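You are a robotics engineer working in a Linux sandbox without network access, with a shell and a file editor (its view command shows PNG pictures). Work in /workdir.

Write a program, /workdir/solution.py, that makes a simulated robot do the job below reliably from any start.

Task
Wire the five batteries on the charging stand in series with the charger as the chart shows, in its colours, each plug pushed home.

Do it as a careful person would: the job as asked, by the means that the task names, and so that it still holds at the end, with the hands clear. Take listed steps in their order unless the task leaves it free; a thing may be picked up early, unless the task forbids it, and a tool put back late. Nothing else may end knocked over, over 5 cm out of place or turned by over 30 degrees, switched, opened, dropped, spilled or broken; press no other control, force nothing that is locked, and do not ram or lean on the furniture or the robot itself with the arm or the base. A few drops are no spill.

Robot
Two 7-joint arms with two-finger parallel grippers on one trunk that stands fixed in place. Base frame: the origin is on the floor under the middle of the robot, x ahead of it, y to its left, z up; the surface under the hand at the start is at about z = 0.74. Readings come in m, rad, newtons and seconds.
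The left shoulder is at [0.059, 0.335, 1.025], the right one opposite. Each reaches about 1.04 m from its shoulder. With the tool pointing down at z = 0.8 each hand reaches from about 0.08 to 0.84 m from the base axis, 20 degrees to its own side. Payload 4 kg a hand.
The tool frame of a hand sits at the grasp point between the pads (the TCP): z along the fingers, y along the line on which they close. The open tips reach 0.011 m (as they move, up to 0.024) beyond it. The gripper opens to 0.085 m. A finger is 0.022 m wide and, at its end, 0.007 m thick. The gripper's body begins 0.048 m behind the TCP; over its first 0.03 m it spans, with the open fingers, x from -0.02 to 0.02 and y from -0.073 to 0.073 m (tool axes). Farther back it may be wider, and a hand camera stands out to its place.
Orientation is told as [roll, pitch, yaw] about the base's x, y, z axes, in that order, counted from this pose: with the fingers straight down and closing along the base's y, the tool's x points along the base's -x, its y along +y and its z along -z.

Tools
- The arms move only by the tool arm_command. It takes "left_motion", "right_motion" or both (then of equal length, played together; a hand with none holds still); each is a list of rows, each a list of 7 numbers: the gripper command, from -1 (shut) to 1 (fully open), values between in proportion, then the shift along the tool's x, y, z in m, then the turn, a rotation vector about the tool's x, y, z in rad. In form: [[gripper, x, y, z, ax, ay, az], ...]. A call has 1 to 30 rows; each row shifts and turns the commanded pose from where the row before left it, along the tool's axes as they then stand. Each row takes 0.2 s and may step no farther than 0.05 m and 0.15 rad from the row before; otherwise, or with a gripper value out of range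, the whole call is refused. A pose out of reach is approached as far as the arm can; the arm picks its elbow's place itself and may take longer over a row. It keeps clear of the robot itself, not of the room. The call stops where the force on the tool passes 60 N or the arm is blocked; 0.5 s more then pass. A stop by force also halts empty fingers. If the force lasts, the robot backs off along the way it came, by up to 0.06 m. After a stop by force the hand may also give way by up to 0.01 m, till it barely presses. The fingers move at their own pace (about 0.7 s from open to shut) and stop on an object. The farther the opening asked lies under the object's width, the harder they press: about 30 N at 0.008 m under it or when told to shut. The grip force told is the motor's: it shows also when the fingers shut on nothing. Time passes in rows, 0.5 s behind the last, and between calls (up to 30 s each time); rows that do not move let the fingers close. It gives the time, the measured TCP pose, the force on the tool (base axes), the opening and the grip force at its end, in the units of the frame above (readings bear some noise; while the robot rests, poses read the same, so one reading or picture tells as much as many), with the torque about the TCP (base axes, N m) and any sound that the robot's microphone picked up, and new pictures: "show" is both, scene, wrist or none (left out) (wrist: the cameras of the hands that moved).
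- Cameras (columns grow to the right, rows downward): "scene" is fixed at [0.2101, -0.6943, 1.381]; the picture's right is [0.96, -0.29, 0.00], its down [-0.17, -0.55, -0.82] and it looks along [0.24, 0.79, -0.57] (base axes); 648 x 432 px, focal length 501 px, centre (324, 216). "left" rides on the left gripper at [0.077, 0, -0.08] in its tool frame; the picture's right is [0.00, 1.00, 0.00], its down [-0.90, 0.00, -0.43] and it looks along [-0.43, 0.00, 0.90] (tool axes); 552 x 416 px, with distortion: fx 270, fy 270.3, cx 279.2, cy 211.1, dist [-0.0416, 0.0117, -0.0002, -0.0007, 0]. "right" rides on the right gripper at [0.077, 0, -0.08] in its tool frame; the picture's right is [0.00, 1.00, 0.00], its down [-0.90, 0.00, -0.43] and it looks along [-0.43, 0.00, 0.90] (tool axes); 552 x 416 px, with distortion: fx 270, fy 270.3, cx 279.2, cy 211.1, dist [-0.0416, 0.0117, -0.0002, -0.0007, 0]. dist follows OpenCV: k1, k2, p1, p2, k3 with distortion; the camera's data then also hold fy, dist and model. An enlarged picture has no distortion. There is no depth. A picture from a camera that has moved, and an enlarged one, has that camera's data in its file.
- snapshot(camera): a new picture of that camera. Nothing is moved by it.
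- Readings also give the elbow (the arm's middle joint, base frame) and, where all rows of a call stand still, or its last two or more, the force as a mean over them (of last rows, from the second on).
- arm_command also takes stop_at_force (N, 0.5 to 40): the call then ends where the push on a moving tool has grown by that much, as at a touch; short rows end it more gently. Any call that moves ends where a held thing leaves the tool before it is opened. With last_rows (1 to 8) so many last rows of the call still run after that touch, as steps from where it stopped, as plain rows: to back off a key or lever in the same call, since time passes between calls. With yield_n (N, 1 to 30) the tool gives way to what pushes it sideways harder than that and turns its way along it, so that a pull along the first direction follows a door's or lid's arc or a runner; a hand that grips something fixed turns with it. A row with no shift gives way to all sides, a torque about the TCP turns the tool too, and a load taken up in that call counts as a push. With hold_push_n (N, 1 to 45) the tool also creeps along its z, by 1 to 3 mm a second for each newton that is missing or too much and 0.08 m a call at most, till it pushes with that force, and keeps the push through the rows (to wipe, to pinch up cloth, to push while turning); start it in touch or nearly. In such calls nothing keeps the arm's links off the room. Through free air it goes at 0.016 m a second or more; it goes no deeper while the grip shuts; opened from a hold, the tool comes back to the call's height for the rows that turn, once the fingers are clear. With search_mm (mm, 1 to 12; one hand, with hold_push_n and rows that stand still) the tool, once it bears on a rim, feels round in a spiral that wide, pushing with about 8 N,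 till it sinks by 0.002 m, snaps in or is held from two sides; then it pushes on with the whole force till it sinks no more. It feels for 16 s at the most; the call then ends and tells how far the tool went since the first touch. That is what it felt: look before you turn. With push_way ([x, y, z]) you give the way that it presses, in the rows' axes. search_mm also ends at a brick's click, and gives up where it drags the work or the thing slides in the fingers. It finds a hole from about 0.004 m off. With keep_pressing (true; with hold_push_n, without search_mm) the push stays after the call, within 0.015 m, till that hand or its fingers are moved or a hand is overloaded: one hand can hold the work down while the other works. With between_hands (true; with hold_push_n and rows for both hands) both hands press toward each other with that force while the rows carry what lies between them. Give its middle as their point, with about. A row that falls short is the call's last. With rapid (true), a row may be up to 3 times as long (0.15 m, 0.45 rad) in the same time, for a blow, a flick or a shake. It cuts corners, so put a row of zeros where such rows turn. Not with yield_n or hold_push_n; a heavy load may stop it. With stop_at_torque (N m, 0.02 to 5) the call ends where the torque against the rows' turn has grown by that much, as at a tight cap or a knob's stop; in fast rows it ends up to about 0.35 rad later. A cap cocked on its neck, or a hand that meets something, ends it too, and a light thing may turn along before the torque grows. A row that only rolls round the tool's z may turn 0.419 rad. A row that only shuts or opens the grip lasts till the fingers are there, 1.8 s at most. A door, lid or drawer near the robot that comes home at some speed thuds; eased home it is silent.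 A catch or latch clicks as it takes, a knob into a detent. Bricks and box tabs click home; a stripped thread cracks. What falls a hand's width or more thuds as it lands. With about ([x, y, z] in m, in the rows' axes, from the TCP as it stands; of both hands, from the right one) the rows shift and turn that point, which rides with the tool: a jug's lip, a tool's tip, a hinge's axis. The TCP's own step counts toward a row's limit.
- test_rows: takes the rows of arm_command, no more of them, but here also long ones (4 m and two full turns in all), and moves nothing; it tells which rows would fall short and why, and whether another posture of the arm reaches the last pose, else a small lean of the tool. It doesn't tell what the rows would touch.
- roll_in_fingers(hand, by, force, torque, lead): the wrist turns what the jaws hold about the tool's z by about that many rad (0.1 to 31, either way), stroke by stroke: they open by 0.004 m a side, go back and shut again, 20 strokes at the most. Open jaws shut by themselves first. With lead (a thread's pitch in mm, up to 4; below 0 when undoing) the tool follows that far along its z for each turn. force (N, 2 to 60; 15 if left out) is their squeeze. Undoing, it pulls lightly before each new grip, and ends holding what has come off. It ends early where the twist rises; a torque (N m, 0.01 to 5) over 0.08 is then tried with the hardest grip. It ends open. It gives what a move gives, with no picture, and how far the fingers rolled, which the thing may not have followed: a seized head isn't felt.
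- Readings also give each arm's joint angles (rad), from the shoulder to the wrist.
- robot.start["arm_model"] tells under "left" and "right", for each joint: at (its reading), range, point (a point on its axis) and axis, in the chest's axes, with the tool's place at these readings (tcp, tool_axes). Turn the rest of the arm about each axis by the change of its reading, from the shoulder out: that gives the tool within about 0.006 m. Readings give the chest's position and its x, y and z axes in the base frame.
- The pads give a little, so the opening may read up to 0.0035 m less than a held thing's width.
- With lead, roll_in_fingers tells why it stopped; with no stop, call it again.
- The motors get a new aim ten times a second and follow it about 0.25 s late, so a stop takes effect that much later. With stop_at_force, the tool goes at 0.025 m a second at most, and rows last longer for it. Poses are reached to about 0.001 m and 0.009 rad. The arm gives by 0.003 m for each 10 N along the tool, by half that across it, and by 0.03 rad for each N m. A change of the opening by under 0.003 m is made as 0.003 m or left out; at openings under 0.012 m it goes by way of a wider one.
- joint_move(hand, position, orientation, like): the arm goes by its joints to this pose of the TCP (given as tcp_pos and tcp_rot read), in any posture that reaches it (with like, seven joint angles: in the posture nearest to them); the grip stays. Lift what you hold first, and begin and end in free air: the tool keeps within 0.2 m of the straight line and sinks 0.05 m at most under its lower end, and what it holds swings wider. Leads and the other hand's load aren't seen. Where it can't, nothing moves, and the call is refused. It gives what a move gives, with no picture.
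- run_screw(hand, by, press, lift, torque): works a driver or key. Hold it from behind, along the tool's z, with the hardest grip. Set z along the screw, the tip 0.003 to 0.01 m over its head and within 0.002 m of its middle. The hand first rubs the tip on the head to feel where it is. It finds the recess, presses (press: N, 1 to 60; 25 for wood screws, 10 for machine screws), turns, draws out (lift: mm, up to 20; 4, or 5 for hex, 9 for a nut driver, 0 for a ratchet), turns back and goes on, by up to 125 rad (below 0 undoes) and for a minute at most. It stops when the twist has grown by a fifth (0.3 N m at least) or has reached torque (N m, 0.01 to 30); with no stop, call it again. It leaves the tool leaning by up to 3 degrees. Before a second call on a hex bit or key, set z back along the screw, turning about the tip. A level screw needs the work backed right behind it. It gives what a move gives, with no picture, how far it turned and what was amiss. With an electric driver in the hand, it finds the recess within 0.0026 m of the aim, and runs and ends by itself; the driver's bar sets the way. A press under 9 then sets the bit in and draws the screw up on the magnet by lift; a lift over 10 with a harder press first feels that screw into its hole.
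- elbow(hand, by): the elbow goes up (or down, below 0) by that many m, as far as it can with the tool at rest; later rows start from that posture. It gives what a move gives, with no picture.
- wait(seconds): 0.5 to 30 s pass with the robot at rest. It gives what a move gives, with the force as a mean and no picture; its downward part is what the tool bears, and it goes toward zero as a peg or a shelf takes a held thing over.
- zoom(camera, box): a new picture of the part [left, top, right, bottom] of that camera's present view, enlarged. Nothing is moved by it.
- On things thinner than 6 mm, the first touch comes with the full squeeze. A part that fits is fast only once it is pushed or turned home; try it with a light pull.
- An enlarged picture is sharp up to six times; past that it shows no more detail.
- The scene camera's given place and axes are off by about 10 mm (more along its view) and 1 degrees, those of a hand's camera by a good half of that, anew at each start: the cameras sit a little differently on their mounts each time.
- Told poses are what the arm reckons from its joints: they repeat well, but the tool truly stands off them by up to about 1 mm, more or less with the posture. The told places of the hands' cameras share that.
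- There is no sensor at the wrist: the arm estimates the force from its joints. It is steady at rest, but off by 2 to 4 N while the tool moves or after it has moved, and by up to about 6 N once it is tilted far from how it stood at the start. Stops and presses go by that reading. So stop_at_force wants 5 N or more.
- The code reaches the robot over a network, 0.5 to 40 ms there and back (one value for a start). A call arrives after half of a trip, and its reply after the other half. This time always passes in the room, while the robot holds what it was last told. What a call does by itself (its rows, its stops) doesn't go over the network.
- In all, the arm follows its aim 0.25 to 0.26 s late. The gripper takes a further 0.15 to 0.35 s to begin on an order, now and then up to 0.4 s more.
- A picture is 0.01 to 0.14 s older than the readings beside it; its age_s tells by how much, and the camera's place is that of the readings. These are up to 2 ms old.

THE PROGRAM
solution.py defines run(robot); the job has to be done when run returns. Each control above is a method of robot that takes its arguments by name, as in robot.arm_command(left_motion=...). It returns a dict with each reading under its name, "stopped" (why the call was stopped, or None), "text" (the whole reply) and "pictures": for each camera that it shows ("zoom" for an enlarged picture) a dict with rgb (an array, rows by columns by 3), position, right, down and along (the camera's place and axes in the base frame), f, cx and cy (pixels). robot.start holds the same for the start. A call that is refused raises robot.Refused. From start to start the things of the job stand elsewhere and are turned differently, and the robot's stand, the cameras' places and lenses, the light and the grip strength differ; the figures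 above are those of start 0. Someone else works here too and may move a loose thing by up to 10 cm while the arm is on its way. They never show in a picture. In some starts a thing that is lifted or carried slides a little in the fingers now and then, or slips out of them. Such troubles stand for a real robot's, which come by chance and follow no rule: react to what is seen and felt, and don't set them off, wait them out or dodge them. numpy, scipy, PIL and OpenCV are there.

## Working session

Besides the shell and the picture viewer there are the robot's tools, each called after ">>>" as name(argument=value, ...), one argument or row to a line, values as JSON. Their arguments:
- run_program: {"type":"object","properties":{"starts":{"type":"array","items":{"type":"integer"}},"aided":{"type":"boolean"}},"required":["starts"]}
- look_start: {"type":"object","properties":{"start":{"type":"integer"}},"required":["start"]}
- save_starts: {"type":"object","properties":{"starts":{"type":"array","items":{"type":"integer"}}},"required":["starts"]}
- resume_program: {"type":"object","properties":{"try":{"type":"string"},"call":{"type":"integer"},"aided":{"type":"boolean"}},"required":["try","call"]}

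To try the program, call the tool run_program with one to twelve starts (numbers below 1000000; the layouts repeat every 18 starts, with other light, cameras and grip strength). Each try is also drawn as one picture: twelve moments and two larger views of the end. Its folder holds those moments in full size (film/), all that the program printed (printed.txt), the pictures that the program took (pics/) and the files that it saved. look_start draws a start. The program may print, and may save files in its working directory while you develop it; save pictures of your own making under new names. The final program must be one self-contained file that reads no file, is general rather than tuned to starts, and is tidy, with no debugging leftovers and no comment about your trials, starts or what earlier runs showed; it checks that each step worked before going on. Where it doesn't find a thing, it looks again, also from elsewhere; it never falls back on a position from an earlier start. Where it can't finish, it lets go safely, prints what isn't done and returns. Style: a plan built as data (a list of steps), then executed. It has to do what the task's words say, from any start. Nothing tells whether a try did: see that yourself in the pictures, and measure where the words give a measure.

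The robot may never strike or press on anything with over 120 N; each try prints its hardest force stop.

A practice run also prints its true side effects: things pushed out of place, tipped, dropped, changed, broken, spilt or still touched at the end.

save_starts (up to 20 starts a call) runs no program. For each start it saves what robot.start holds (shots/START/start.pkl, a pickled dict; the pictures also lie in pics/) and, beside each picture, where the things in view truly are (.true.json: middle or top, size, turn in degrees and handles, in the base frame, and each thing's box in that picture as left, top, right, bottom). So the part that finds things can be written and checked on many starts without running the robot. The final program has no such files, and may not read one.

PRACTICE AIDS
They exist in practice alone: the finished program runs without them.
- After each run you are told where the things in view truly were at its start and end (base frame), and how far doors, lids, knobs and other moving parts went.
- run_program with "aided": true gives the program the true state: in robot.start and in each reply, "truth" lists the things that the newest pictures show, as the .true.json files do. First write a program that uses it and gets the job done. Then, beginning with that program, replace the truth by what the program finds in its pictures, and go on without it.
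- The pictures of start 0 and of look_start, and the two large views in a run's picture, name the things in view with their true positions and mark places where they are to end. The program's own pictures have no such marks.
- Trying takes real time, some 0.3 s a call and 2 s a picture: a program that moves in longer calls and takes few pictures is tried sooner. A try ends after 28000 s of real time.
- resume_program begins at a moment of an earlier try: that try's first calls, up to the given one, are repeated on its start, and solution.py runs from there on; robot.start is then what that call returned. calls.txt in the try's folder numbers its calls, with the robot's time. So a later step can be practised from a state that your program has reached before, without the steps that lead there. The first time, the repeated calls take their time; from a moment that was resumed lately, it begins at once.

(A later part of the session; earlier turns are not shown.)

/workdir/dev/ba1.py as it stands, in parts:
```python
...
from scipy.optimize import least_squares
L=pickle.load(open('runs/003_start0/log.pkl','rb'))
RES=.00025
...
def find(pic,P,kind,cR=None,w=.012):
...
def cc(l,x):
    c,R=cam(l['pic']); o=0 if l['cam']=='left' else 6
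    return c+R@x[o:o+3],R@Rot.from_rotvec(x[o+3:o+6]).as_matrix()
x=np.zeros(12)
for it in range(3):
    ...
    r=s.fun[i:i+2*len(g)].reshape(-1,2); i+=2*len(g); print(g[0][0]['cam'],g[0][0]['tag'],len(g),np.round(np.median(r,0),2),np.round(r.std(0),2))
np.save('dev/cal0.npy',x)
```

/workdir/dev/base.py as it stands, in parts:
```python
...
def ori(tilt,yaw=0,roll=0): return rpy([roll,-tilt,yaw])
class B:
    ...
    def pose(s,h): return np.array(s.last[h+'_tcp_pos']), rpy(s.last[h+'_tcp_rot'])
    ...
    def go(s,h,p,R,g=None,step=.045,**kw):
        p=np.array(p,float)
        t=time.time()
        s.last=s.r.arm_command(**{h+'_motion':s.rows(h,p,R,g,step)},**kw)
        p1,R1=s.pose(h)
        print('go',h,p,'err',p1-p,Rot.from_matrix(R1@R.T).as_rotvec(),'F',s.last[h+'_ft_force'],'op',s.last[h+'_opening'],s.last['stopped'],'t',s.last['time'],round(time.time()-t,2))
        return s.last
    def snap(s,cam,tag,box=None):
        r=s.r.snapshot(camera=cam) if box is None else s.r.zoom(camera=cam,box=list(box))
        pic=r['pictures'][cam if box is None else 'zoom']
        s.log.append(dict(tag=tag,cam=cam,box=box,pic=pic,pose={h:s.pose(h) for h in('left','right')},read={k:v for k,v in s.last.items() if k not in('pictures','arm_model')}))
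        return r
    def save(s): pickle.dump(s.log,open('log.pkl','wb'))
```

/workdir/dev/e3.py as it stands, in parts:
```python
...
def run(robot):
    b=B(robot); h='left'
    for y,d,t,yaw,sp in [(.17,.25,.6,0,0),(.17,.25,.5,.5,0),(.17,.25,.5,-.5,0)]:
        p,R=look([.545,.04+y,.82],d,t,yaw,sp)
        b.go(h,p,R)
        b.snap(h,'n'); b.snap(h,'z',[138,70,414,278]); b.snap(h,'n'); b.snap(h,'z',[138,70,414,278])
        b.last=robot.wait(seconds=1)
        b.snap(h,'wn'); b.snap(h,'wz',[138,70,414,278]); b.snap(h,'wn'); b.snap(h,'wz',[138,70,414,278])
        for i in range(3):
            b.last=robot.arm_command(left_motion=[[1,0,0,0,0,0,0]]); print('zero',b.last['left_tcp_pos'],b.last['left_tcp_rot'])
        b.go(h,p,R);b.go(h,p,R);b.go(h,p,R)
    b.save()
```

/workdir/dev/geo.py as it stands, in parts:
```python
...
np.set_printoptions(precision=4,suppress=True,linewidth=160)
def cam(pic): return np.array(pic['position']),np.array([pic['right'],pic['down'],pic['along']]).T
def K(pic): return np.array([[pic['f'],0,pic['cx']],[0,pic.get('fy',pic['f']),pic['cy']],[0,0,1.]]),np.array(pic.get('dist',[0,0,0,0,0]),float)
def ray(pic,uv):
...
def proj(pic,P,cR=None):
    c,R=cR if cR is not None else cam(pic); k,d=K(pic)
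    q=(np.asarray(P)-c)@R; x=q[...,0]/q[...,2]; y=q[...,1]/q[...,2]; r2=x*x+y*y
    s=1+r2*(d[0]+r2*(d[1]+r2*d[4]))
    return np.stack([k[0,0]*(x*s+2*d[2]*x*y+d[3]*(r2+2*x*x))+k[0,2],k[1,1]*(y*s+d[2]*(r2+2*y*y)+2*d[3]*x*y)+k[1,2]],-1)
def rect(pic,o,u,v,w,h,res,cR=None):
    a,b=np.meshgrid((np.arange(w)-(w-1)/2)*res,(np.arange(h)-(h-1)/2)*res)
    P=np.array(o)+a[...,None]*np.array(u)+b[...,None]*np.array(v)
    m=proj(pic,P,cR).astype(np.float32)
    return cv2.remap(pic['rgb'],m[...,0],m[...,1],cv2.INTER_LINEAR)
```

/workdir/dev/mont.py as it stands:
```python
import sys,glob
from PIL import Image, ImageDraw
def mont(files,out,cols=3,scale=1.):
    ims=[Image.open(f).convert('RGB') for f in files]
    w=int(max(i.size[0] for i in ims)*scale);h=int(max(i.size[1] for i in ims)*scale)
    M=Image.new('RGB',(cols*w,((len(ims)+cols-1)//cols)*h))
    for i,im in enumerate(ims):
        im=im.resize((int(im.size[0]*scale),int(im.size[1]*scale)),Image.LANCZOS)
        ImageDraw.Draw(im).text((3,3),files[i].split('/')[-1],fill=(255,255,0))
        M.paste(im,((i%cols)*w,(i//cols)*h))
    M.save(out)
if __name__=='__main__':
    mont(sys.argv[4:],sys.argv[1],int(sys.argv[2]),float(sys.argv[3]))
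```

>>> run_program(
  starts=[0],
  aided=true,
)

```text
start 0: the program ran to its end; ended at 26 s after 48 calls; force stops 0; side effects: none; picture: runs/004_start0/film.png
truly, at the start (base frame, m): red lead middle [0.326, 0.207, 0.743]; red plug middle [0.42, 0.239, 0.747], turned -81.0 degrees; red plug middle [0.424, 0.21, 0.747], turned -77.0 degrees; blue lead middle [0.262, 0.2, 0.745]; blue plug middle [0.344, 0.258, 0.747], turned -66.0 degrees; blue plug middle [0.362, 0.211, 0.747], turned -73.0 degrees; blue lead middle [0.392, 0.082, 0.743]; blue plug middle [0.491, 0.098, 0.747], turned -93.0 degrees; blue plug middle [0.488, 0.056, 0.747], turned -93.0 degrees; blue lead middle [0.319, -0.042, 0.743]; blue plug middle [0.408, 0.003, 0.747], turned -74.0 degrees; blue plug middle [0.419, -0.038, 0.747], turned -78.0 degrees; blue lead middle [0.318, -0.215, 0.743]; blue plug middle [0.418, -0.22, 0.747], turned -105.0 degrees; blue plug middle [0.407, -0.26, 0.747], turned -105.0 degrees; black lead middle [0.29, -0.159, 0.746]
truly, at the end (base frame, m): red lead middle [0.326, 0.207, 0.743]; red plug middle [0.42, 0.239, 0.747], turned -81.0 degrees; red plug middle [0.424, 0.21, 0.747], turned -77.0 degrees; blue lead middle [0.262, 0.2, 0.745]; blue plug middle [0.344, 0.258, 0.747], turned -66.0 degrees; blue plug middle [0.362, 0.211, 0.747], turned -73.0 degrees; blue lead middle [0.392, 0.082, 0.743]; blue plug middle [0.491, 0.098, 0.747], turned -93.0 degrees; blue plug middle [0.488, 0.056, 0.747], turned -93.0 degrees; blue lead middle [0.319, -0.042, 0.743]; blue plug middle [0.408, 0.003, 0.747], turned -74.0 degrees; blue plug middle [0.419, -0.038, 0.747], turned -78.0 degrees; blue lead middle [0.318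, -0.215, 0.743]; blue plug middle [0.418, -0.22, 0.747], turned -105.0 degrees; blue plug middle [0.407, -0.26, 0.747], turned -105.0 degrees; black lead middle [0.29, -0.159, 0.746]
go left [0.438  0.21   0.9225] err [ 0.     -0.     -0.0006] [-0.0017  0.001  -0.0031] F [0.5, -0.4, -2.3] op 0.0851 None t 2.7 2.58
zero [0.4382, 0.2103, 0.9222] [-0.002, -0.599, -0.002]
zero [0.4382, 0.2103, 0.9222] [-0.002, -0.6, -0.002]
zero [0.4382, 0.2102, 0.9222] [-0.002, -0.6, -0.002]
go left [0.438  0.21   0.9225] err [ 0.0002  0.0003 -0.0003] [-0.0017  0.     -0.0031] F [0.5, -0.4, -2.3] op 0.0851 None t 7.6 0.65
go left [0.438  0.21   0.9225] err [-0.0003 -0.0009  0.    ] [-0.0008 -0.001   0.0064] F [0.4, 0.1, -1.5] op 0.0851 None t 8.4 0.73
go left [0.438  0.21   0.9225] err [-0.0002  0.0009 -0.0003] [ 0.0041 -0.001   0.0008] F [0.7, 0.2, -1.3] op 0.0851 None t 9.1 1.18
go left [0.4605 0.1638 0.9326] err [-0.0003 -0.0004  0.0004] [0.0012 0.0052 0.0029] F [0.8, 0.2, -2.7] op 0.0851 None t 10.4 1.37
zero [0.4601, 0.1634, 0.9333] [0.003, -0.498, 0.497]
zero [0.4601, 0.1634, 0.9333] [0.003, -0.498, 0.497]
zero [0.4601, 0.1634, 0.9333] [0.003, -0.498, 0.497]
go left [0.4605 0.1638 0.9326] err [-0.0006  0.0001 -0.0008] [-0.0001 -0.0035  0.    ] F [0.6, 0.3, -1.5] op 0.0851 None t 15.5 0.82
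go left [0.4605 0.1638 0.9326] err [ 0.001  -0.0004  0.0009] [ 0.0006  0.0026 -0.    ] F [0.9, 0.2, -1.6] op 0.0851 None t 16.2 0.77
go left [0.4605 0.1638 0.9326] err [-0.0003  0.0009 -0.0006] [ 0.0009  0.0039 -0.0016] F [0.5, -0.3, -1.5] op 0.0851 None t 17.0 0.57
go left [0.4605 0.2562 0.9326] err [ 0.0004 -0.0009  0.0001] [-0.0013 -0.0061 -0.    ] F [0.1, 0.0, -0.6] op 0.0851 None t 19.1 2.14
zero [0.4609, 0.2556, 0.9323] [0.002, -0.504, -0.498]
zero [0.4609, 0.2556, 0.9323] [0.004, -0.504, -0.498]
zero [0.4609, 0.2556, 0.9323] [0.002, -0.504, -0.498]
go left [0.4605 0.2562 0.9326] err [-0.0007 -0.0002 -0.0002] [ 0.0012 -0.0052  0.0039] F [0.0, 0.3, -0.5] op 0.0851 None t 24.1 0.73
go left [0.4605 0.2562 0.9326] err [0.0006 0.0003 0.0011] [-0.0055  0.0064 -0.0033] F [-0.7, -0.2, -1.2] op 0.0851 None t 24.8 0.74
go left [0.4605 0.2562 0.9326] err [-0.0004  0.0002 -0.0005] [ 0.0001 -0.0035 -0.003 ] F [-0.9, -0.1, -0.7] op 0.0851 None t 25.6 0.72
```

```bash
cd /workdir; python3 - <<'EOF'
src=open('dev/ba1.py').read().split("x=np.zeros(12)")[0].replace('003_start0','004_start0')
exec(src)
x=np.load('dev/cal0.npy')
for l in L:
    P=np.array([0.5403,0.2344,0.8293]); r=find(l['pic'],P,'plus',cc(l,x),.005)
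    print(l['tag'],np.round((r[0]-proj(l['pic'],P,cc(l,x)))/l['pic']['f']*270,2),np.round(r[0],2),l['pic']['position'],l['pic']['along'],l['pic']['age_s'],l['read']['left_tcp_pos'],l['read']['left_tcp_rot'])
EOF
cat runs/004_start0/printed.txt
```

```text
n [0.09 0.28] [311.85 220.27] [0.3293 0.2108 0.9446] [ 0.8648 -0.0029 -0.5022] 0.092 [0.438, 0.21, 0.9219] [-0.002, -0.599, -0.002]
z [0.09 0.46] [346.01 301.43] [0.3292 0.2108 0.9446] [ 0.8648 -0.0028 -0.5022] 0.119 [0.438, 0.21, 0.9219] [-0.002, -0.599, -0.002]
n [-0.27  0.32] [311.36 220.36] [0.3292 0.2109 0.9446] [ 0.8648 -0.0028 -0.5022] 0.112 [0.438, 0.21, 0.9219] [-0.002, -0.599, -0.002]
z [-0.07  0.48] [345.5  301.45] [0.3293 0.2109 0.9446] [ 0.8647 -0.0028 -0.5023] 0.106 [0.438, 0.21, 0.9219] [-0.002, -0.599, -0.002]
wn [-0.33  0.37] [311.27 219.99] [0.3294 0.2109 0.9448] [ 0.865  -0.0026 -0.5018] 0.094 [0.4382, 0.2103, 0.9222] [-0.002, -0.6, -0.002]
wz [-0.18  0.5 ] [345.24 300.69] [0.3294 0.2109 0.9448] [ 0.865  -0.0026 -0.5018] 0.111 [0.4382, 0.2103, 0.9222] [-0.002, -0.6, -0.002]
wn [-0.34  0.4 ] [311.24 220.02] [0.3294 0.2109 0.9448] [ 0.865  -0.0026 -0.5018] 0.104 [0.4382, 0.2103, 0.9222] [-0.002, -0.6, -0.002]
wz [-0.18  0.51] [345.25 300.7 ] [0.3294 0.2109 0.9448] [ 0.865  -0.0026 -0.5018] 0.097 [0.4382, 0.2103, 0.9222] [-0.002, -0.6, -0.002]
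n [-0.54 -0.48] [308.48 226.43] [0.3674 0.1128 0.9662] [ 0.7075  0.3902 -0.5892] 0.121 [0.4602, 0.1634, 0.933] [0.004, -0.496, 0.501]
z [-0.42  0.27] [339.94 314.14] [0.3673 0.1128 0.9663] [ 0.7082  0.3897 -0.5887] 0.104 [0.4602, 0.1634, 0.933] [0.004, -0.496, 0.501]
n [-0.36  0.23] [308.83 226.78] [0.3673 0.1129 0.9663] [ 0.7086  0.3894 -0.5883] 0.098 [0.4602, 0.1634, 0.933] [0.004, -0.496, 0.501]
z [-0.03  0.26] [340.85 313.86] [0.3672 0.1129 0.9663] [ 0.7088  0.3892 -0.5882] 0.104 [0.4602, 0.1634, 0.933] [0.004, -0.496, 0.501]
wn [-0.04 -0.02] [308.96 226.12] [0.3672 0.1135 0.9663] [ 0.7098  0.3885 -0.5876] 0.103 [0.4601, 0.1634, 0.9333] [0.003, -0.498, 0.497]
wz [0.17 0.17] [340.84 312.84] [0.3672 0.1135 0.9663] [ 0.7098  0.3885 -0.5876] 0.096 [0.4601, 0.1634, 0.9333] [0.003, -0.498, 0.497]
wn [-0.05 -0.01] [308.93 226.14] [0.3672 0.1135 0.9663] [ 0.7098  0.3886 -0.5876] 0.123 [0.4601, 0.1634, 0.9333] [0.003, -0.498, 0.497]
wz [0.16 0.17] [340.79 312.88] [0.3672 0.1135 0.9663] [ 0.7097  0.3886 -0.5876] 0.106 [0.4601, 0.1634, 0.9333] [0.003, -0.498, 0.497]
n [ 1.06 -1.08] [307.33 209.78] [0.3677 0.3073 0.9647] [ 0.7153 -0.3881 -0.5811] 0.102 [0.4609, 0.2553, 0.9327] [0.002, -0.506, -0.501]
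z [ 0.08 -0.34] [335.35 281.89] [0.3677 0.3072 0.9647] [ 0.7154 -0.3877 -0.5812] 0.096 [0.4609, 0.2553, 0.9327] [0.002, -0.506, -0.501]
n [-0.95 -0.04] [305.66 210.72] [0.3676 0.3069 0.9648] [ 0.7155 -0.3876 -0.5812] 0.112 [0.4609, 0.2553, 0.9327] [0.002, -0.506, -0.501]
z [-0.73  0.17] [334.36 282.66] [0.3676 0.3068 0.9648] [ 0.7156 -0.3872 -0.5813] 0.105 [0.4609, 0.2553, 0.9327] [0.002, -0.506, -0.501]
wn [-0.57  0.22] [305.66 211.06] [0.3676 0.3067 0.965 ] [ 0.7159 -0.3853 -0.5823] 0.104 [0.4609, 0.2556, 0.9323] [0.004, -0.504, -0.498]
wz [-0.39  0.4 ] [334.28 283.27] [0.3676 0.3067 0.965 ] [ 0.7159 -0.3853 -0.5823] 0.097 [0.4609, 0.2556, 0.9323] [0.004, -0.504, -0.498]
wn [-0.57  0.21] [305.66 211.06] [0.3676 0.3067 0.965 ] [ 0.7159 -0.3853 -0.5823] 0.104 [0.4609, 0.2556, 0.9323] [0.004, -0.504, -0.498]
wz [-0.4   0.39] [334.31 283.27] [0.3676 0.3067 0.965 ] [ 0.7159 -0.3853 -0.5823] 0.097 [0.4609, 0.2556, 0.9323] [0.004, -0.504, -0.498]
go left [0.438  0.21   0.9225] err [ 0.     -0.     -0.0006] [-0.0017  0.001  -0.0031] F [0.5, -0.4, -2.3] op 0.0851 None t 2.7 2.58
zero [0.4382, 0.2103, 0.9222] [-0.002, -0.599, -0.002]
zero [0.4382, 0.2103, 0.9222] [-0.002, -0.6, -0.002]
zero [0.4382, 0.2102, 0.9222] [-0.002, -0.6, -0.002]
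go left [0.438  0.21   0.9225] err [ 0.0002  0.0003 -0.0003] [-0.0017  0.     -0.0031] F [0.5, -0.4, -2.3] op 0.0851 None t 7.6 0.65
go left [0.438  0.21   0.9225] err [-0.0003 -0.0009  0.    ] [-0.0008 -0.001   0.0064] F [0.4, 0.1, -1.5] op 0.0851 None t 8.4 0.73
go left [0.438  0.21   0.9225] err [-0.0002  0.0009 -0.0003] [ 0.0041 -0.001   0.0008] F [0.7, 0.2, -1.3] op 0.0851 None t 9.1 1.18
go left [0.4605 0.1638 0.9326] err [-0.0003 -0.0004  0.0004] [0.0012 0.0052 0.0029] F [0.8, 0.2, -2.7] op 0.0851 None t 10.4 1.37
zero [0.4601, 0.1634, 0.9333] [0.003, -0.498, 0.497]
zero [0.4601, 0.1634, 0.9333] [0.003, -0.498, 0.497]
zero [0.4601, 0.1634, 0.9333] [0.003, -0.498, 0.497]
go left [0.4605 0.1638 0.9326] err [-0.0006  0.0001 -0.0008] [-0.0001 -0.0035  0.    ] F [0.6, 0.3, -1.5] op 0.0851 None t 15.5 0.82
go left [0.4605 0.1638 0.9326] err [ 0.001  -0.0004  0.0009] [ 0.0006  0.0026 -0.    ] F [0.9, 0.2, -1.6] op 0.0851 None t 16.2 0.77
go left [0.4605 0.1638 0.9326] err [-0.0003  0.0009 -0.0006] [ 0.0009  0.0039 -0.0016] F [0.5, -0.3, -1.5] op 0.0851 None t 17.0 0.57
go left [0.4605 0.2562 0.9326] err [ 0.0004 -0.0009  0.0001] [-0.0013 -0.0061 -0.    ] F [0.1, 0.0, -0.6] op 0.0851 None t 19.1 2.14
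zero [0.4609, 0.2556, 0.9323] [0.002, -0.504, -0.498]
zero [0.4609, 0.2556, 0.9323] [0.004, -0.504, -0.498]
zero [0.4609, 0.2556, 0.9323] [0.002, -0.504, -0.498]
go left [0.4605 0.2562 0.9326] err [-0.0007 -0.0002 -0.0002] [ 0.0012 -0.0052  0.0039] F [0.0, 0.3, -0.5] op 0.0851 None t 24.1 0.73
go left [0.4605 0.2562 0.9326] err [0.0006 0.0003 0.0011] [-0.0055  0.0064 -0.0033] F [-0.7, -0.2, -1.2] op 0.0851 None t 24.8 0.74
go left [0.4605 0.2562 0.9326] err [-0.0004  0.0002 -0.0005] [ 0.0001 -0.0035 -0.003 ] F [-0.9, -0.1, -0.7] op 0.0851 None t 25.6 0.72
```

```bash
cd /workdir; cat > dev/e4.py <<'EOF'
def run(robot):
    b=B(robot); h='left'
    b.go(h,[.40,.36,.80],ori(0),g=-.67)
    p0,_=b.pose(h); E=[]
    for i in range(16):
        b.last=robot.arm_command(left_motion=[[-.67,0,0,.01*(-1)**i,0,0,0],[-.67,0,0,0,0,0,0]])
        E.append(np.r_[(b.pose(h)[0]-[.40,.36,.80-.01*(i%2==0)])*1000,np.array(b.last['left_tcp_rot'])*1000])
    print(np.round(E,1))
    for t,g in((0,-.67),(0,-.4),(.26,-.67),(.26,-.4),(.45,-.67)):
        b.go(h,[.40,.36,.775],ori(t),g=g)
        r=b.go(h,[.40,.36,.75],ori(t),stop_at_force=5,step=.002)
        print(t,g,r['left_tcp_pos'],r['left_opening'])
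        if t==0 and g==-.67: print(r['text'])
        b.go(h,[.40,.36,.78],ori(t))
    b.go(h,[.50,.098,.80],ori(0),g=-.4); b.last=robot.wait(seconds=.5)
    b.snap(h,'z',[230,140,330,240]); b.snap(h,'n')
    b.go(h,[.55,.098,.88],ori(-.44),g=-.4); b.last=robot.wait(seconds=.5)
    b.snap(h,'z',[240,170,320,250]); b.snap(h,'n')
    b.save()
EOF
sed -i 's/b.go(h,\[.55,.098,.88\],ori(-.44),g=-.4)/b.go(h,[.45,.098,.90],ori(0)); b.go(h,[.528,.098,.90],ori(-.44),g=-.4)/' dev/e4.py
cat dev/base.py dev/e4.py > solution.py
```

```text
(no output)
```

>>> run_program(
  starts=[0],
  aided=true,
)

```text
start 0: the program ran to its end; ended at 44 s after 41 calls; force stops 0; side effects: none; picture: runs/005_start0/film.png
truly, at the start (base frame, m): red lead middle [0.326, 0.207, 0.743]; red plug middle [0.42, 0.239, 0.747], turned -81.0 degrees; red plug middle [0.424, 0.21, 0.747], turned -77.0 degrees; blue lead middle [0.262, 0.2, 0.745]; blue plug middle [0.344, 0.258, 0.747], turned -66.0 degrees; blue plug middle [0.362, 0.211, 0.747], turned -73.0 degrees; blue lead middle [0.392, 0.082, 0.743]; blue plug middle [0.491, 0.098, 0.747], turned -93.0 degrees; blue plug middle [0.488, 0.056, 0.747], turned -93.0 degrees; blue lead middle [0.319, -0.042, 0.743]; blue plug middle [0.408, 0.003, 0.747], turned -74.0 degrees; blue plug middle [0.419, -0.038, 0.747], turned -78.0 degrees; blue lead middle [0.318, -0.215, 0.743]; blue plug middle [0.418, -0.22, 0.747], turned -105.0 degrees; blue plug middle [0.407, -0.26, 0.747], turned -105.0 degrees; black lead middle [0.29, -0.159, 0.746]
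truly, at the end (base frame, m): red lead middle [0.326, 0.207, 0.743]; red plug middle [0.42, 0.239, 0.747], turned -81.0 degrees; red plug middle [0.424, 0.21, 0.747], turned -77.0 degrees; blue lead middle [0.262, 0.2, 0.745]; blue plug middle [0.344, 0.258, 0.747], turned -66.0 degrees; blue plug middle [0.362, 0.211, 0.747], turned -73.0 degrees; blue lead middle [0.392, 0.082, 0.743]; blue plug middle [0.491, 0.098, 0.747], turned -93.0 degrees; blue plug middle [0.488, 0.056, 0.747], turned -93.0 degrees; blue lead middle [0.319, -0.042, 0.743]; blue plug middle [0.408, 0.003, 0.747], turned -74.0 degrees; blue plug middle [0.419, -0.038, 0.747], turned -78.0 degrees; blue lead middle [0.318, -0.215, 0.743]; blue plug middle [0.418, -0.22, 0.747], turned -105.0 degrees; blue plug middle [0.407, -0.26, 0.747], turned -105.0 degrees; black lead middle [0.29, -0.159, 0.746]
.4   0.36  0.775] err [ 0.0003  0.0002 -0.0004] [0.002 0.    0.   ] F [0.9, -0.2, 0.4] op 0.0252 None t 22.5 1.05
go left [0.4  0.36 0.75] err [0.0006 0.0004 0.0139] [0.002 0.    0.   ] F [0.2, 1.4, 0.2] op 0.0252 stopped in row 8 (left hand): the force on the tool changed by as much as was asked; the commanded pose now lies on the row's line, as far along as the tool got t 24.7 2.28
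0 -0.4 [0.4006, 0.3604, 0.7639] 0.0252
go left [0.4  0.36 0.78] err [-0.0005  0.0005  0.0001] [-0.011 -0.005 -0.   ] F [-0.5, 1.0, -0.2] op 0.0252 None t 25.4 0.75
go left [0.4   0.36  0.775] err [ 0.     -0.0008  0.0001] [0. 0. 0.] F [-0.2, -0.1, -0.6] op 0.0144 None t 26.7 1.23
go left [0.4  0.36 0.75] err [0.0001 0.     0.0164] [0.0019 0.001  0.0005] F [-0.3, -0.1, -0.9] op 0.0144 stopped in row 7 (left hand): the force on the tool changed by as much as was asked; the commanded pose now lies on the row's line, as far along as the tool got t 28.6 1.82
0.26 -0.67 [0.4001, 0.36, 0.7664] 0.0144
go left [0.4  0.36 0.78] err [0.0004 0.0003 0.0001] [ 0.0019 -0.      0.0005] F [-0.3, 0.6, -1.4] op 0.0144 None t 29.3 0.96
go left [0.4   0.36  0.775] err [-0.0003  0.0004  0.0001] [ 0.0019 -0.      0.0005] F [-0.4, 0.5, -2.1] op 0.0252 None t 30.6 1.16
go left [0.4  0.36 0.75] err [-0.0008  0.      0.0161] [0.0019 0.001  0.0005] F [1.2, 0.3, -1.3] op 0.0252 stopped in row 7 (left hand): the force on the tool changed by as much as was asked; the commanded pose now lies on the row's line, as far along as the tool got t 32.5 1.85
0.26 -0.4 [0.3992, 0.36, 0.7661] 0.0252
go left [0.4  0.36 0.78] err [ 0.0008 -0.0005  0.0002] [ 0.0019 -0.      0.0005] F [0.7, -0.1, -0.4] op 0.0252 None t 33.3 0.64
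go left [0.4   0.36  0.775] err [ 0.0012 -0.0003  0.0032] [-0.0046  0.106  -0.0019] F [0.5, -1.1, -0.6] op 0.0144 None t 34.9 1.49
go left [0.4  0.36 0.75] err [0.0033 0.0001 0.0245] [-0.0046  0.108  -0.0019] F [0.8, -0.8, -1.1] op 0.0144 None t 36.0 1.37
0.45 -0.67 [0.4033, 0.3601, 0.7745] 0.0144
go left [0.4  0.36 0.78] err [ 0.0046  0.0008 -0.0045] [-0.0084  0.099  -0.0015] F [1.0, -0.9, -0.8] op 0.0144 None t 36.7 0.61
go left [0.5   0.098 0.8  ] err [-0.0009 -0.0008 -0.0011] [0.005 0.    0.   ] F [0.6, 0.6, -1.2] op 0.0252 None t 38.7 1.95
go left [0.45  0.098 0.9  ] err [-0.0006 -0.0002 -0.0002] [-0.005  0.     0.   ] F [0.0, -0.2, 0.3] op 0.0252 None t 41.0 1.04
go left [0.528 0.098 0.9  ] err [ 0.0011 -0.0004  0.0003] [ 0.0027  0.003  -0.0033] F [0.0, -1.5, 0.1] op 0.0252 None t 42.4 1.19
```

```bash
cd /workdir; head -c 2500 runs/005_start0/printed.txt; sed -i "s/pic\['cx'\]\],/pic['cx']-.5],/; s/pic\['cy'\]\],/pic['cy']-.5],/" dev/geo.py; python3 - <<'EOF'
import sys; sys.path.insert(0,'dev')
from geo import *
L=pickle.load(open('runs/005_start0/log.pkl','rb'));x=np.load('dev/cal0.npy')
def cc(l,x):
    c,R=cam(l['pic']); o=0 if l['cam']=='left' else 6
    return c+R@x[o:o+3],R@Rot.from_rotvec(x[o+3:o+6]).as_matrix()
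a=np.radians(-3);u=np.array([np.cos(a),np.sin(a),0]);v=np.array([np.sin(a),-np.cos(a),0])
ims=[]
for l in (L[0],L[2]):
    im=rect(l['pic'],[.491,.098,.747],u,v,901,301,.0001,cc(l,x))
    for k in range(-4,5): cv2.line(im,(450+100*k,0),(450+100*k,60),(255,255,0),1)
    ims.append(im)
cv2.imwrite('pics/m.png',np.vstack(ims)[...,::-1])
EOF
```

```text
go left [0.4  0.36 0.8 ] err [-0.0004 -0.0004 -0.0002] [-0.002  0.002  0.   ] F [1.3, 0.1, -0.1] op 0.0144 None t 2.4 2.27
[[-0.7 -0.3  0.6  0.   2.   0. ]
 [-0.4  0.1  0.2  0.   0.   0. ]
 [-0.8  0.   0.   0.   2.   0. ]
 [-0.8 -0.3  0.1  0.   0.   0. ]
 [-0.4 -0.3  0.2  0.   2.   0. ]
 [-0.3 -0.2  0.3  2.   0.   0. ]
 [-0.1 -0.5  0.   0.   2.   0. ]
 [-0.4  0.1  0.2  0.   2.   0. ]
 [ 0.  -0.1  0.2  0.   2.   0. ]
 [-0.3 -0.5  0.   0.   0.   0. ]
 [-0.7  0.   0.   0.   2.   0. ]
 [-0.7  0.   0.1  0.   0.   0. ]
 [-0.3  0.1  0.7  0.   2.   0. ]
 [-0.5 -0.4 -0.2  0.   0.   0. ]
 [ 0.   0.  -0.2  0.   2.   0. ]
 [-0.5 -0.1 -0.2  0.   0.   0. ]]
go left [0.4   0.36  0.775] err [ 0.     -0.0003  0.    ] [0.    0.002 0.   ] F [0.8, -0.1, -0.3] op 0.0144 None t 18.3 0.91
go left [0.4  0.36 0.75] err [ 0.0004 -0.0001  0.0143] [0.    0.002 0.   ] F [0.9, -0.1, 0.5] op 0.0144 stopped in row 8 (left hand): the force on the tool changed by as much as was asked; the commanded pose now lies on the row's line, as far along as the tool got t 20.5 2.16
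0 -0.67 [0.4004, 0.3599, 0.7643] 0.0144
time: 20.5
left_tcp_pos: [0.4004, 0.3599, 0.7643]
left_tcp_rot: [0.0, 0.002, 0.0]
left_ft_force: [0.9, -0.1, 0.5]
left_wrist_torque: [0.01, 0.13, 0.13]
left_opening: 0.0144
left_grasp_force: 0.1
left_joint angles: [-0.363, 0.646, -0.372, 2.194, 0.599, 0.4, 2.642]
left_elbow: [0.2929, 0.425, 1.3621]
right_tcp_pos: [0.4219, -0.1817, 1.1216]
right_tcp_rot: [0.002, -0.002, -0.002]
right_ft_force: [-2.0, 0.6, 0.1]
right_wrist_torque: [-0.09, -0.25, -0.02]
right_opening: 0.0851
right_grasp_force: 0.0
right_joint angles: [-0.218, 0.267, -0.817, 1.393, 0.194, 1.562, 2.559]
right_elbow: [0.163, -0.3598, 1.4321]
left joints allow a turn about the tool's z of: [1.047, -6.283]
chest position: [0.0, 0.0001, 1.0249]
chest axes: [[1.0, 0.0, 0.0], [0.0, 1.0, 0.0], [0.0, 0.0, 1.0]]
stopped in row 8 (left hand): the force on the tool changed by as much as was asked; the commanded pose now lies on the row's line, as far along as the tool got
go left [0.4  0.36 0.78] err [-0.0003 -0.0003  0.0004] [0.002 0.    0.   ] F [0.1, -0.2, -0.1] op 0.0144 None t 21.3 0.8
go left [0.4   0.36  0.775] err [ 0.0003  0.0002 -0.0004] [0.002 0.    0.   ] F [0.9, -0.2, 0.4] op 0.0252 None t 22.5 1.05
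go left [0.4  0.36 0.75] err [0.0006 0.0004 0.0139] [0.002 0.    0.   ] F [0.2, 1.4, 0.2] op 0.0252 stopped in row 8 (left hand): the force on the tool changed by as much as was asked; the commanded pose now lies on the row'
```

View /workdir/pics/m.png

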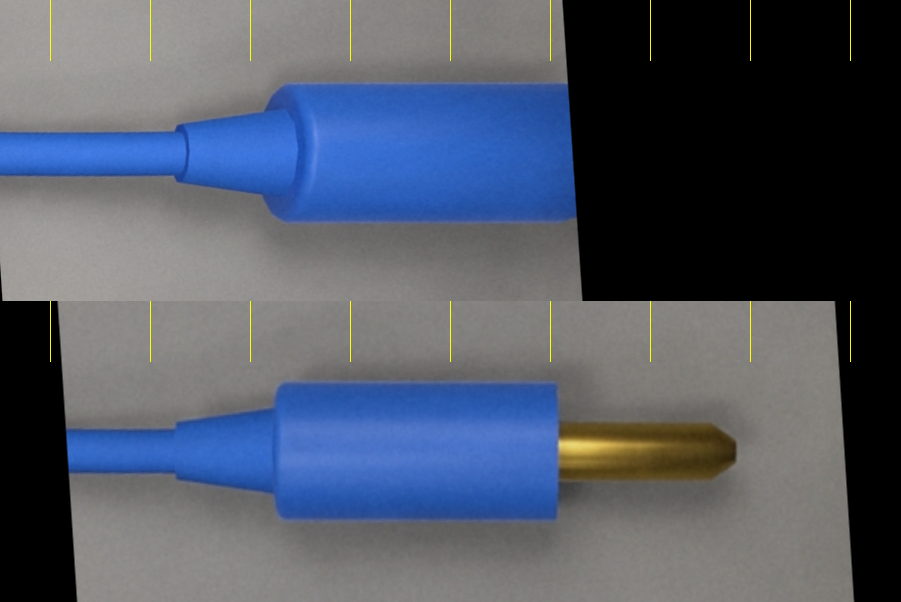

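```bash
cd /workdir; cat > dev/e5.py <<'EOF'
T=.3
def tcp_for(front,yaw,tilt=T):
    u=np.array([np.cos(yaw),np.sin(yaw),0]); R=ori(tilt,yaw)
    return np.array(front)-.017*u-R[:,2]*(.0203/np.cos(tilt)),R
def plugs(robot):
    r=robot.snapshot(camera='scene')
    tr=r['truth']; tr=tr['things'] if isinstance(tr,dict) else tr
    out=[t for t in tr if 'plug' in t['name']]
    print([(t['name'][0],t['centre'],t['yaw']+90,t['tilt']) for t in out])
    return out
def one(b,robot,h,near,sock,steps=False):
    P=min([t for t in plugs(robot) if t['centre'][2]<.78],key=lambda t:np.linalg.norm(np.array(t['centre'][:2])-near))
    yaw=np.radians((P['yaw']+180)%180-90); u=np.array([np.cos(yaw),np.sin(yaw),0])
    p,R=tcp_for(np.array(P['centre'])+.010*u,yaw)
    b.go(h,p+[0,0,.07],R,g=-.35); b.snap(h,'pre')
    b.go(h,p,R,step=.02); r=b.go(h,p,R,g=-1); b.last=robot.arm_command(**{h+'_motion':[[-1,0,0,0,0,0,0]]*2}); print(b.last[h+'_opening'],b.last[h+'_grasp_force'])
    b.go(h,p+[0,0,.07],R,step=.02); b.snap(h,'lift')
    p,R=tcp_for(sock,0)
    b.go(h,p+[-.028,0,.02],R,step=.02); b.go(h,p+[-.023,0,0],R); b.last=robot.wait(seconds=.5); b.snap(h,'ins',[210,200,350,305])
    if steps:
        for d in range(-18,8,2):
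            r=b.go(h,p+[d*.001,0,0],R)
            if 'ound' in r['text'] or 'click' in r['text']: print(r['text'][-200:])
            if abs(r[h+'_ft_force'][0])>28: break
    else:
        r=b.go(h,p+[.008,0,0],R,step=.003,stop_at_force=22); print(r['text'][-300:])
    b.snap(h,'in',[210,200,350,305])
    q,_=b.pose(h)
    b.last=robot.arm_command(**{h+'_motion':[[-.45,0,0,0,0,0,0]]*3}); b.grip[h]=-.45
    b.go(h,q-.06*R[:,2],R,step=.02); b.snap(h,'out')
    b.go(h,[.45,q[1],.95],ori(0)); b.snap(h,'top')
def run(robot):
    b=B(robot); h='left'
    b.go('right',[.42,-.35,1.1],ori(0))
    one(b,robot,h,[.424,.21],[.5404,.2344,.8019],True)
    one(b,robot,h,[.42,.26],[.5404,.3205,.8019])
    one(b,robot,h,[.491,.098],[.5404,.1105,.8016])
    one(b,robot,h,[.488,.056],[.5418,.0221,.8007])
    plugs(robot)
    b.save()
EOF
cat dev/base.py dev/e5.py > solution.py
```

```text
(no output)
```

>>> run_program(
  starts=[0],
  aided=true,
)

```text
start 0: the program ran to its end; ended at 77 s after 90 calls; force stops 0; side effects: none; picture: runs/006_start0/film.png
truly, at the start (base frame, m): red lead middle [0.326, 0.207, 0.743]; red plug middle [0.42, 0.239, 0.747], turned -81.0 degrees; red plug middle [0.424, 0.21, 0.747], turned -77.0 degrees; blue lead middle [0.262, 0.2, 0.745]; blue plug middle [0.344, 0.258, 0.747], turned -66.0 degrees; blue plug middle [0.362, 0.211, 0.747], turned -73.0 degrees; blue lead middle [0.392, 0.082, 0.743]; blue plug middle [0.491, 0.098, 0.747], turned -93.0 degrees; blue plug middle [0.488, 0.056, 0.747], turned -93.0 degrees; blue lead middle [0.319, -0.042, 0.743]; blue plug middle [0.408, 0.003, 0.747], turned -74.0 degrees; blue plug middle [0.419, -0.038, 0.747], turned -78.0 degrees; blue lead middle [0.318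, -0.215, 0.743]; blue plug middle [0.418, -0.22, 0.747], turned -105.0 degrees; blue plug middle [0.407, -0.26, 0.747], turned -105.0 degrees; black lead middle [0.29, -0.159, 0.746]
truly, at the end (base frame, m): red lead middle [0.424, 0.247, 0.762]; red plug middle [0.481, 0.341, 0.747], turned -46.0 degrees; red plug middle [0.53, 0.234, 0.802], turned -90.0 degrees; blue lead middle [0.418, 0.324, 0.762]; blue plug middle [0.467, 0.419, 0.747], turned -45.0 degrees; blue plug middle [0.526, 0.32, 0.802], turned -90.0 degrees; blue lead middle [0.43, 0.069, 0.784]; blue plug middle [0.525, 0.11, 0.802], turned -90.0 degrees; blue plug middle [0.523, 0.022, 0.801], turned -89.0 degrees; blue lead middle [0.319, -0.042, 0.743]; blue plug middle [0.408, 0.003, 0.747], turned -74.0 degrees; blue plug middle [0.419, -0.038, 0.747], turned -78.0 degrees; blue lead middle [0.318, -0.215, 0.743]; blue plug middle [0.418, -0.22, 0.747], turned -105.0 degrees; blue plug middle [0.407, -0.26, 0.747], turned -105.0 degrees; black lead middle [0.29, -0.159, 0.746]
2 -0.002] F [0.4, 0.1, 0.2] op 0.0236 None t 60.8 1.26
[('r', [0.481, 0.341, 0.747], 44.0, 90), ('r', [0.53, 0.234, 0.802], 0.0, 90), ('b', [0.467, 0.419, 0.747], 45.0, 90), ('b', [0.526, 0.32, 0.802], 0.0, 91), ('b', [0.525, 0.11, 0.802], 0.0, 91), ('b', [0.506, 0.045, 0.747], -18.0, 90), ('b', [0.408, 0.003, 0.747], 16.0, 90), ('b', [0.419, -0.038, 0.747], 12.0, 90), ('b', [0.418, -0.22, 0.747], -15.0, 90), ('b', [0.407, -0.26, 0.747], -15.0, 90)]
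go left [0.4934 0.0491 0.8373] err [-0.0004 -0.0003 -0.0006] [-0.0018  0.0037  0.0063] F [0.1, 1.3, -0.7] op 0.0275 None t 62.4 1.55
go left [0.4934 0.0491 0.7673] err [-0.0001  0.0006  0.0002] [-0.0009  0.0034 -0.0034] F [0.6, -0.3, -0.2] op 0.0275 None t 63.9 1.82
go left [0.4934 0.0491 0.7673] err [ 0.0006 -0.0007  0.0003] [-0.0037 -0.0051  0.0046] F [0.2, -0.5, 0.1] op 0.014 None t 65.1 2.6
0.014 30.4
go left [0.4934 0.0491 0.8373] err [-0.0001 -0.     -0.0001] [ 0.      0.0031 -0.0041] F [0.1, -0.8, -1.9] op 0.014 None t 67.4 3.47
go left [0.4905 0.0221 0.841 ] err [0.0002 0.0002 0.0003] [ 0.0029 -0.006  -0.0011] F [-0.2, 0.9, -1.6] op 0.014 None t 68.7 2.3
go left [0.4955 0.0221 0.821 ] err [-0.0008 -0.001  -0.0005] [0.0067 0.003  0.0001] F [1.5, 0.7, -1.5] op 0.014 None t 69.4 1.17
go left [0.5265 0.0221 0.821 ] err [-0.0137 -0.0003 -0.0009] [ 0.     0.014 -0.003] F [2.2, 0.4, -3.2] op 0.014 stopped in row 11 (left hand): the force on the tool changed by as much as was asked; the commanded pose now lies on the row's line, as far along as the tool got t 73.4 4.1
tool's z of: [1.571, -6.283]
chest position: [0.0, -0.0001, 1.0248]
chest axes: [[1.0, 0.0, -0.0001], [0.0, 1.0, 0.0], [0.0001, 0.0, 1.0]]
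stopped in row 11 (left hand): the force on the tool changed by as much as was asked; the commanded pose now lies on the row's line, as far along as the tool got
go left [0.4951 0.0218 0.8774] err [ 0.0001 -0.0001  0.0001] [ 0.0029 -0.007   0.0049] F [-0.1, 0.6, -0.1] op 0.0236 None t 76.2 0.61
go left [0.45   0.0218 0.95  ] err [ 0.0002 -0.0003 -0.0001] [-0.005  0.002  0.002] F [0.5, 0.7, -0.5] op 0.0236 None t 77.4 0.6
[('r', [0.481, 0.341, 0.747], 44.0, 90), ('r', [0.53, 0.234, 0.802], 0.0, 90), ('b', [0.467, 0.419, 0.747], 45.0, 90), ('b', [0.526, 0.32, 0.802], 0.0, 91), ('b', [0.525, 0.11, 0.802], 0.0, 91), ('b', [0.523, 0.022, 0.801], 1.0, 92), ('b', [0.408, 0.003, 0.747], 16.0, 90), ('b', [0.419, -0.038, 0.747], 12.0, 90), ('b', [0.418, -0.22, 0.747], -15.0, 90), ('b', [0.407, -0.26, 0.747], -15.0, 90)]
```

```bash
cd /workdir; cut -c1-330 runs/006_start0/printed.txt | head -42; python3 dev/mont.py pics/m.png 6 .58 $(ls runs/006_start0/pics/*.png | grep -v scene | grep -v 000_)
```

```text
go right [ 0.42 -0.35  1.1 ] err [0.0001 0.0001 0.    ] [ 0.003 -0.002 -0.002] F [-0.6, -1.5, -2.4] op 0.0851 None t 1.5 1.51
[('r', [0.42, 0.239, 0.747], 9.0, 90), ('r', [0.424, 0.21, 0.747], 13.0, 90), ('b', [0.344, 0.258, 0.747], 24.0, 90), ('b', [0.362, 0.211, 0.747], 17.0, 89), ('b', [0.491, 0.098, 0.747], -3.0, 90), ('b', [0.488, 0.056, 0.747], -3.0, 90), ('b', [0.408, 0.003, 0.747], 16.0, 90), ('b', [0.419, -0.038, 0.747], 12.0, 90), ('b', [0.41
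go left [0.4111 0.207  0.8373] err [ 0.0003  0.0001 -0.001 ] [-0.0044  0.0021  0.0039] F [0.9, -0.1, -1.0] op 0.0275 None t 3.5 1.99
go left [0.4111 0.207  0.7673] err [-0.0004 -0.0004  0.    ] [ 0.0061  0.0034 -0.0048] F [0.3, -1.6, -1.1] op 0.0275 None t 4.9 1.7
go left [0.4111 0.207  0.7673] err [ 0.0002 -0.      0.0009] [-0.0047 -0.0011  0.0036] F [0.3, -0.5, -0.7] op 0.014 None t 6.1 2.3
0.014 29.5
go left [0.4111 0.207  0.8373] err [-0.0006  0.0001  0.0005] [ 0.0039 -0.0083 -0.0043] F [1.1, -0.2, -0.9] op 0.014 None t 8.4 4.02
go left [0.4891 0.2344 0.8422] err [ 0.0006  0.0001 -0.0012] [-0.0038  0.001   0.0018] F [0.2, -0.1, -1.8] op 0.014 None t 10.0 5.09
go left [0.4941 0.2344 0.8222] err [-0.0005  0.0005 -0.0005] [0.0038 0.001  0.0032] F [0.4, 0.5, -0.5] op 0.014 None t 10.9 2.78
go left [0.4991 0.2344 0.8222] err [ 0.0002 -0.0001 -0.0001] [-0.0048  0.003  -0.0045] F [0.5, 1.2, -0.7] op 0.014 None t 12.7 2.02
go left [0.5011 0.2344 0.8222] err [-0.0005 -0.0008 -0.0001] [0.0048 0.001  0.0015] F [-0.9, 0.6, 0.1] op 0.014 None t 13.4 1.64
go left [0.5031 0.2344 0.8222] err [-0.0004 -0.0004  0.0006] [-0.0067  0.003  -0.0021] F [-1.5, -1.7, 0.5] op 0.014 None t 14.2 1.37
go left [0.5051 0.2344 0.8222] err [-0.0011 -0.0003  0.    ] [-0.0019  0.002  -0.0056] F [-3.7, -1.4, 1.3] op 0.014 None t 14.9 2.06
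go left [0.5071 0.2344 0.8222] err [ 0.0006 -0.0007 -0.0003] [ 0.0019 -0.002   0.0026] F [-2.7, -1.9, 0.4] op 0.014 None t 15.7 2.16
go left [0.5091 0.2344 0.8222] err [-0.0004 -0.0005 -0.0001] [ 0.0019 -0.004   0.0026] F [-3.2, -2.8, 0.1] op 0.014 None t 16.4 1.38
go left [0.5111 0.2344 0.8222] err [-0.0014 -0.0004  0.    ] [-0.0029  0.002  -0.0059] F [-6.4, -4.0, 0.9] op 0.014 None t 17.1 1.38
go left [0.5131 0.2344 0.8222] err [-0.0029 -0.0004 -0.0002] [0.0029 0.01   0.0009] F [-10.9, -4.5, 3.2] op 0.014 None t 17.9 1.02
go left [0.5151 0.2344 0.8222] err [-0.0045 -0.0003 -0.0004] [ 0.0029  0.01   -0.0031] F [-17.5, -5.6, 4.1] op 0.014 None t 18.6 2.27
go left [0.5171 0.2344 0.8222] err [-0.0007 -0.0003 -0.0006] [0.0019 0.007  0.0006] F [-19.9, -5.6, 3.9] op 0.014 None t 19.4 1.67
go left [0.5191 0.2344 0.8222] err [ 0.0016 -0.0001 -0.0009] [-0.0067 -0.007  -0.0041] F [-15.5, -5.7, 2.0] op 0.014 None t 20.2 1.94
go left [0.5211 0.2344 0.8222] err [-0.0002 -0.0005 -0.0007] [0.0048 0.001  0.0015] F [-14.4, -5.9, 1.7] op 0.014 None t 20.9 1.62
go left [0.5231 0.2344 0.8222] err [-0.0022 -0.0002 -0.0005] [-0.0067  0.005  -0.0021] F [-17.8, -6.2, 0.3] op 0.014 None t 21.7 1.05
go left [0.5032 0.2342 0.879 ] err [0.01   0.0051 0.003 ] [ 0.0049 -0.026   0.0155] F [0.2, -0.4, -2.1] op 0.0236 None t 24.8 1.44
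go left [0.45   0.2342 0.95  ] err [ 0.     -0.0011  0.0006] [-0.003 -0.004 -0.002] F [0.4, -0.2, -1.1] op 0.0236 None t 26.2 1.26
[('r', [0.463, 0.319, 0.747], 43.0, 90), ('r', [0.53, 0.234, 0.802], 0.0, 90), ('b', [0.358, 0.272, 0.747], 35.0, 90), ('b', [0.397, 0.225, 0.747], 27.0, 89), ('b', [0.491, 0.098, 0.747], -3.0, 90), ('b', [0.488, 0.056, 0.747], -3.0, 90), ('b', [0.408, 0.003, 0.747], 16.0, 90), ('b', [0.419, -0.038, 0.747], 12.0, 90), ('b', [0.4
go left [0.3852 0.219  0.8373] err [ 0.0002  0.001  -0.0001] [ 0.0025  0.0035 -0.0011] F [0.8, 0.8, -1.1] op 0.0275 None t 28.1 1.67
go left [0.3852 0.219  0.7673] err [ 0.     -0.0002  0.    ] [ 0.004  -0.0036  0.0004] F [0.5, 0.2, -1.6] op 0.0275 None t 29.5 2.09
go left [0.3852 0.219  0.7673] err [ 0.     -0.0003  0.0004] [-0.0043 -0.0022  0.0003] F [0.0, 0.1, -1.6] op 0.014 None t 30.7 3.51
0.014 29.4
go left [0.3852 0.219  0.8373] err [-0.0008  0.0005  0.0002] [0.0052 0.0004 0.0002] F [0.4, -1.0, -1.0] op 0.014 None t 33.0 3.79
go left [0.4891 0.3205 0.8422] err [ 0.0013 -0.0002 -0.0017] [-0.0038  0.003   0.0018] F [-0.1, -0.9, -3.2] op 0.014 None t 35.2 5.78
go left [0.4941 0.3205 0.8222] err [-0.001  -0.0006  0.0004] [ 0.0019  0.001  -0.0044] F [-0.5, -0.7, -2.3] op 0.014 None t 36.0 2.19
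go left [0.5251 0.3205 0.8222] err [-0.0122 -0.0005 -0.0008] [ 0.0029  0.019  -0.0011] F [-19.8, -2.4, 5.0] op 0.014 None t 39.9 4.96
rce: 0.0
right_joint angles: [-0.717, 0.18, -0.794, 1.543, 0.127, 1.471, 3.06]
right_elbow: [0.1081, -0.3821, 1.44]
left joints allow a turn about the tool's z of: [1.047, -6.283]
chest position: [-0.0006, -0.0002, 1.0248]
chest axes: [[1.0, 0.0, 0.0006], [0.0, 1.0, 0.0001], [-0.0006, -0.0001, 1.0]]
go left [0.4952 0.32   0.8787] err [0.0107 0.     0.001 ] [-0.0085 -0.026   0.0002] F [0.5, 0.7, -0.9] op 0.0236 None t 43.0 0.91
go left [0.45 0.32 0.95] err [ 0.0003  0.0003 -0.0003] [0.002 0.    0.   ] F [0.2, -0.8, 0.5] op 0.0236 None t 44.3 1.08
[('r', [0.481, 0.341, 0.747], 44.0, 90), ('r', [0.53, 0.234, 0.802], 0.0, 90), ('b', [0.467, 0.419, 0.747], 45.0, 90), ('b', [0.526, 0.32, 0.802], 0.0, 91), ('b', [0.491, 0.098, 0.747], -3.0, 90), ('b', [0.488, 0.056, 0.747], -3.0, 90), ('b', [0.408, 0.003, 0.747], 16.0, 90), ('b', [0.419, -0.038, 0.747], 12.0, 90), ('b', [0.418
```

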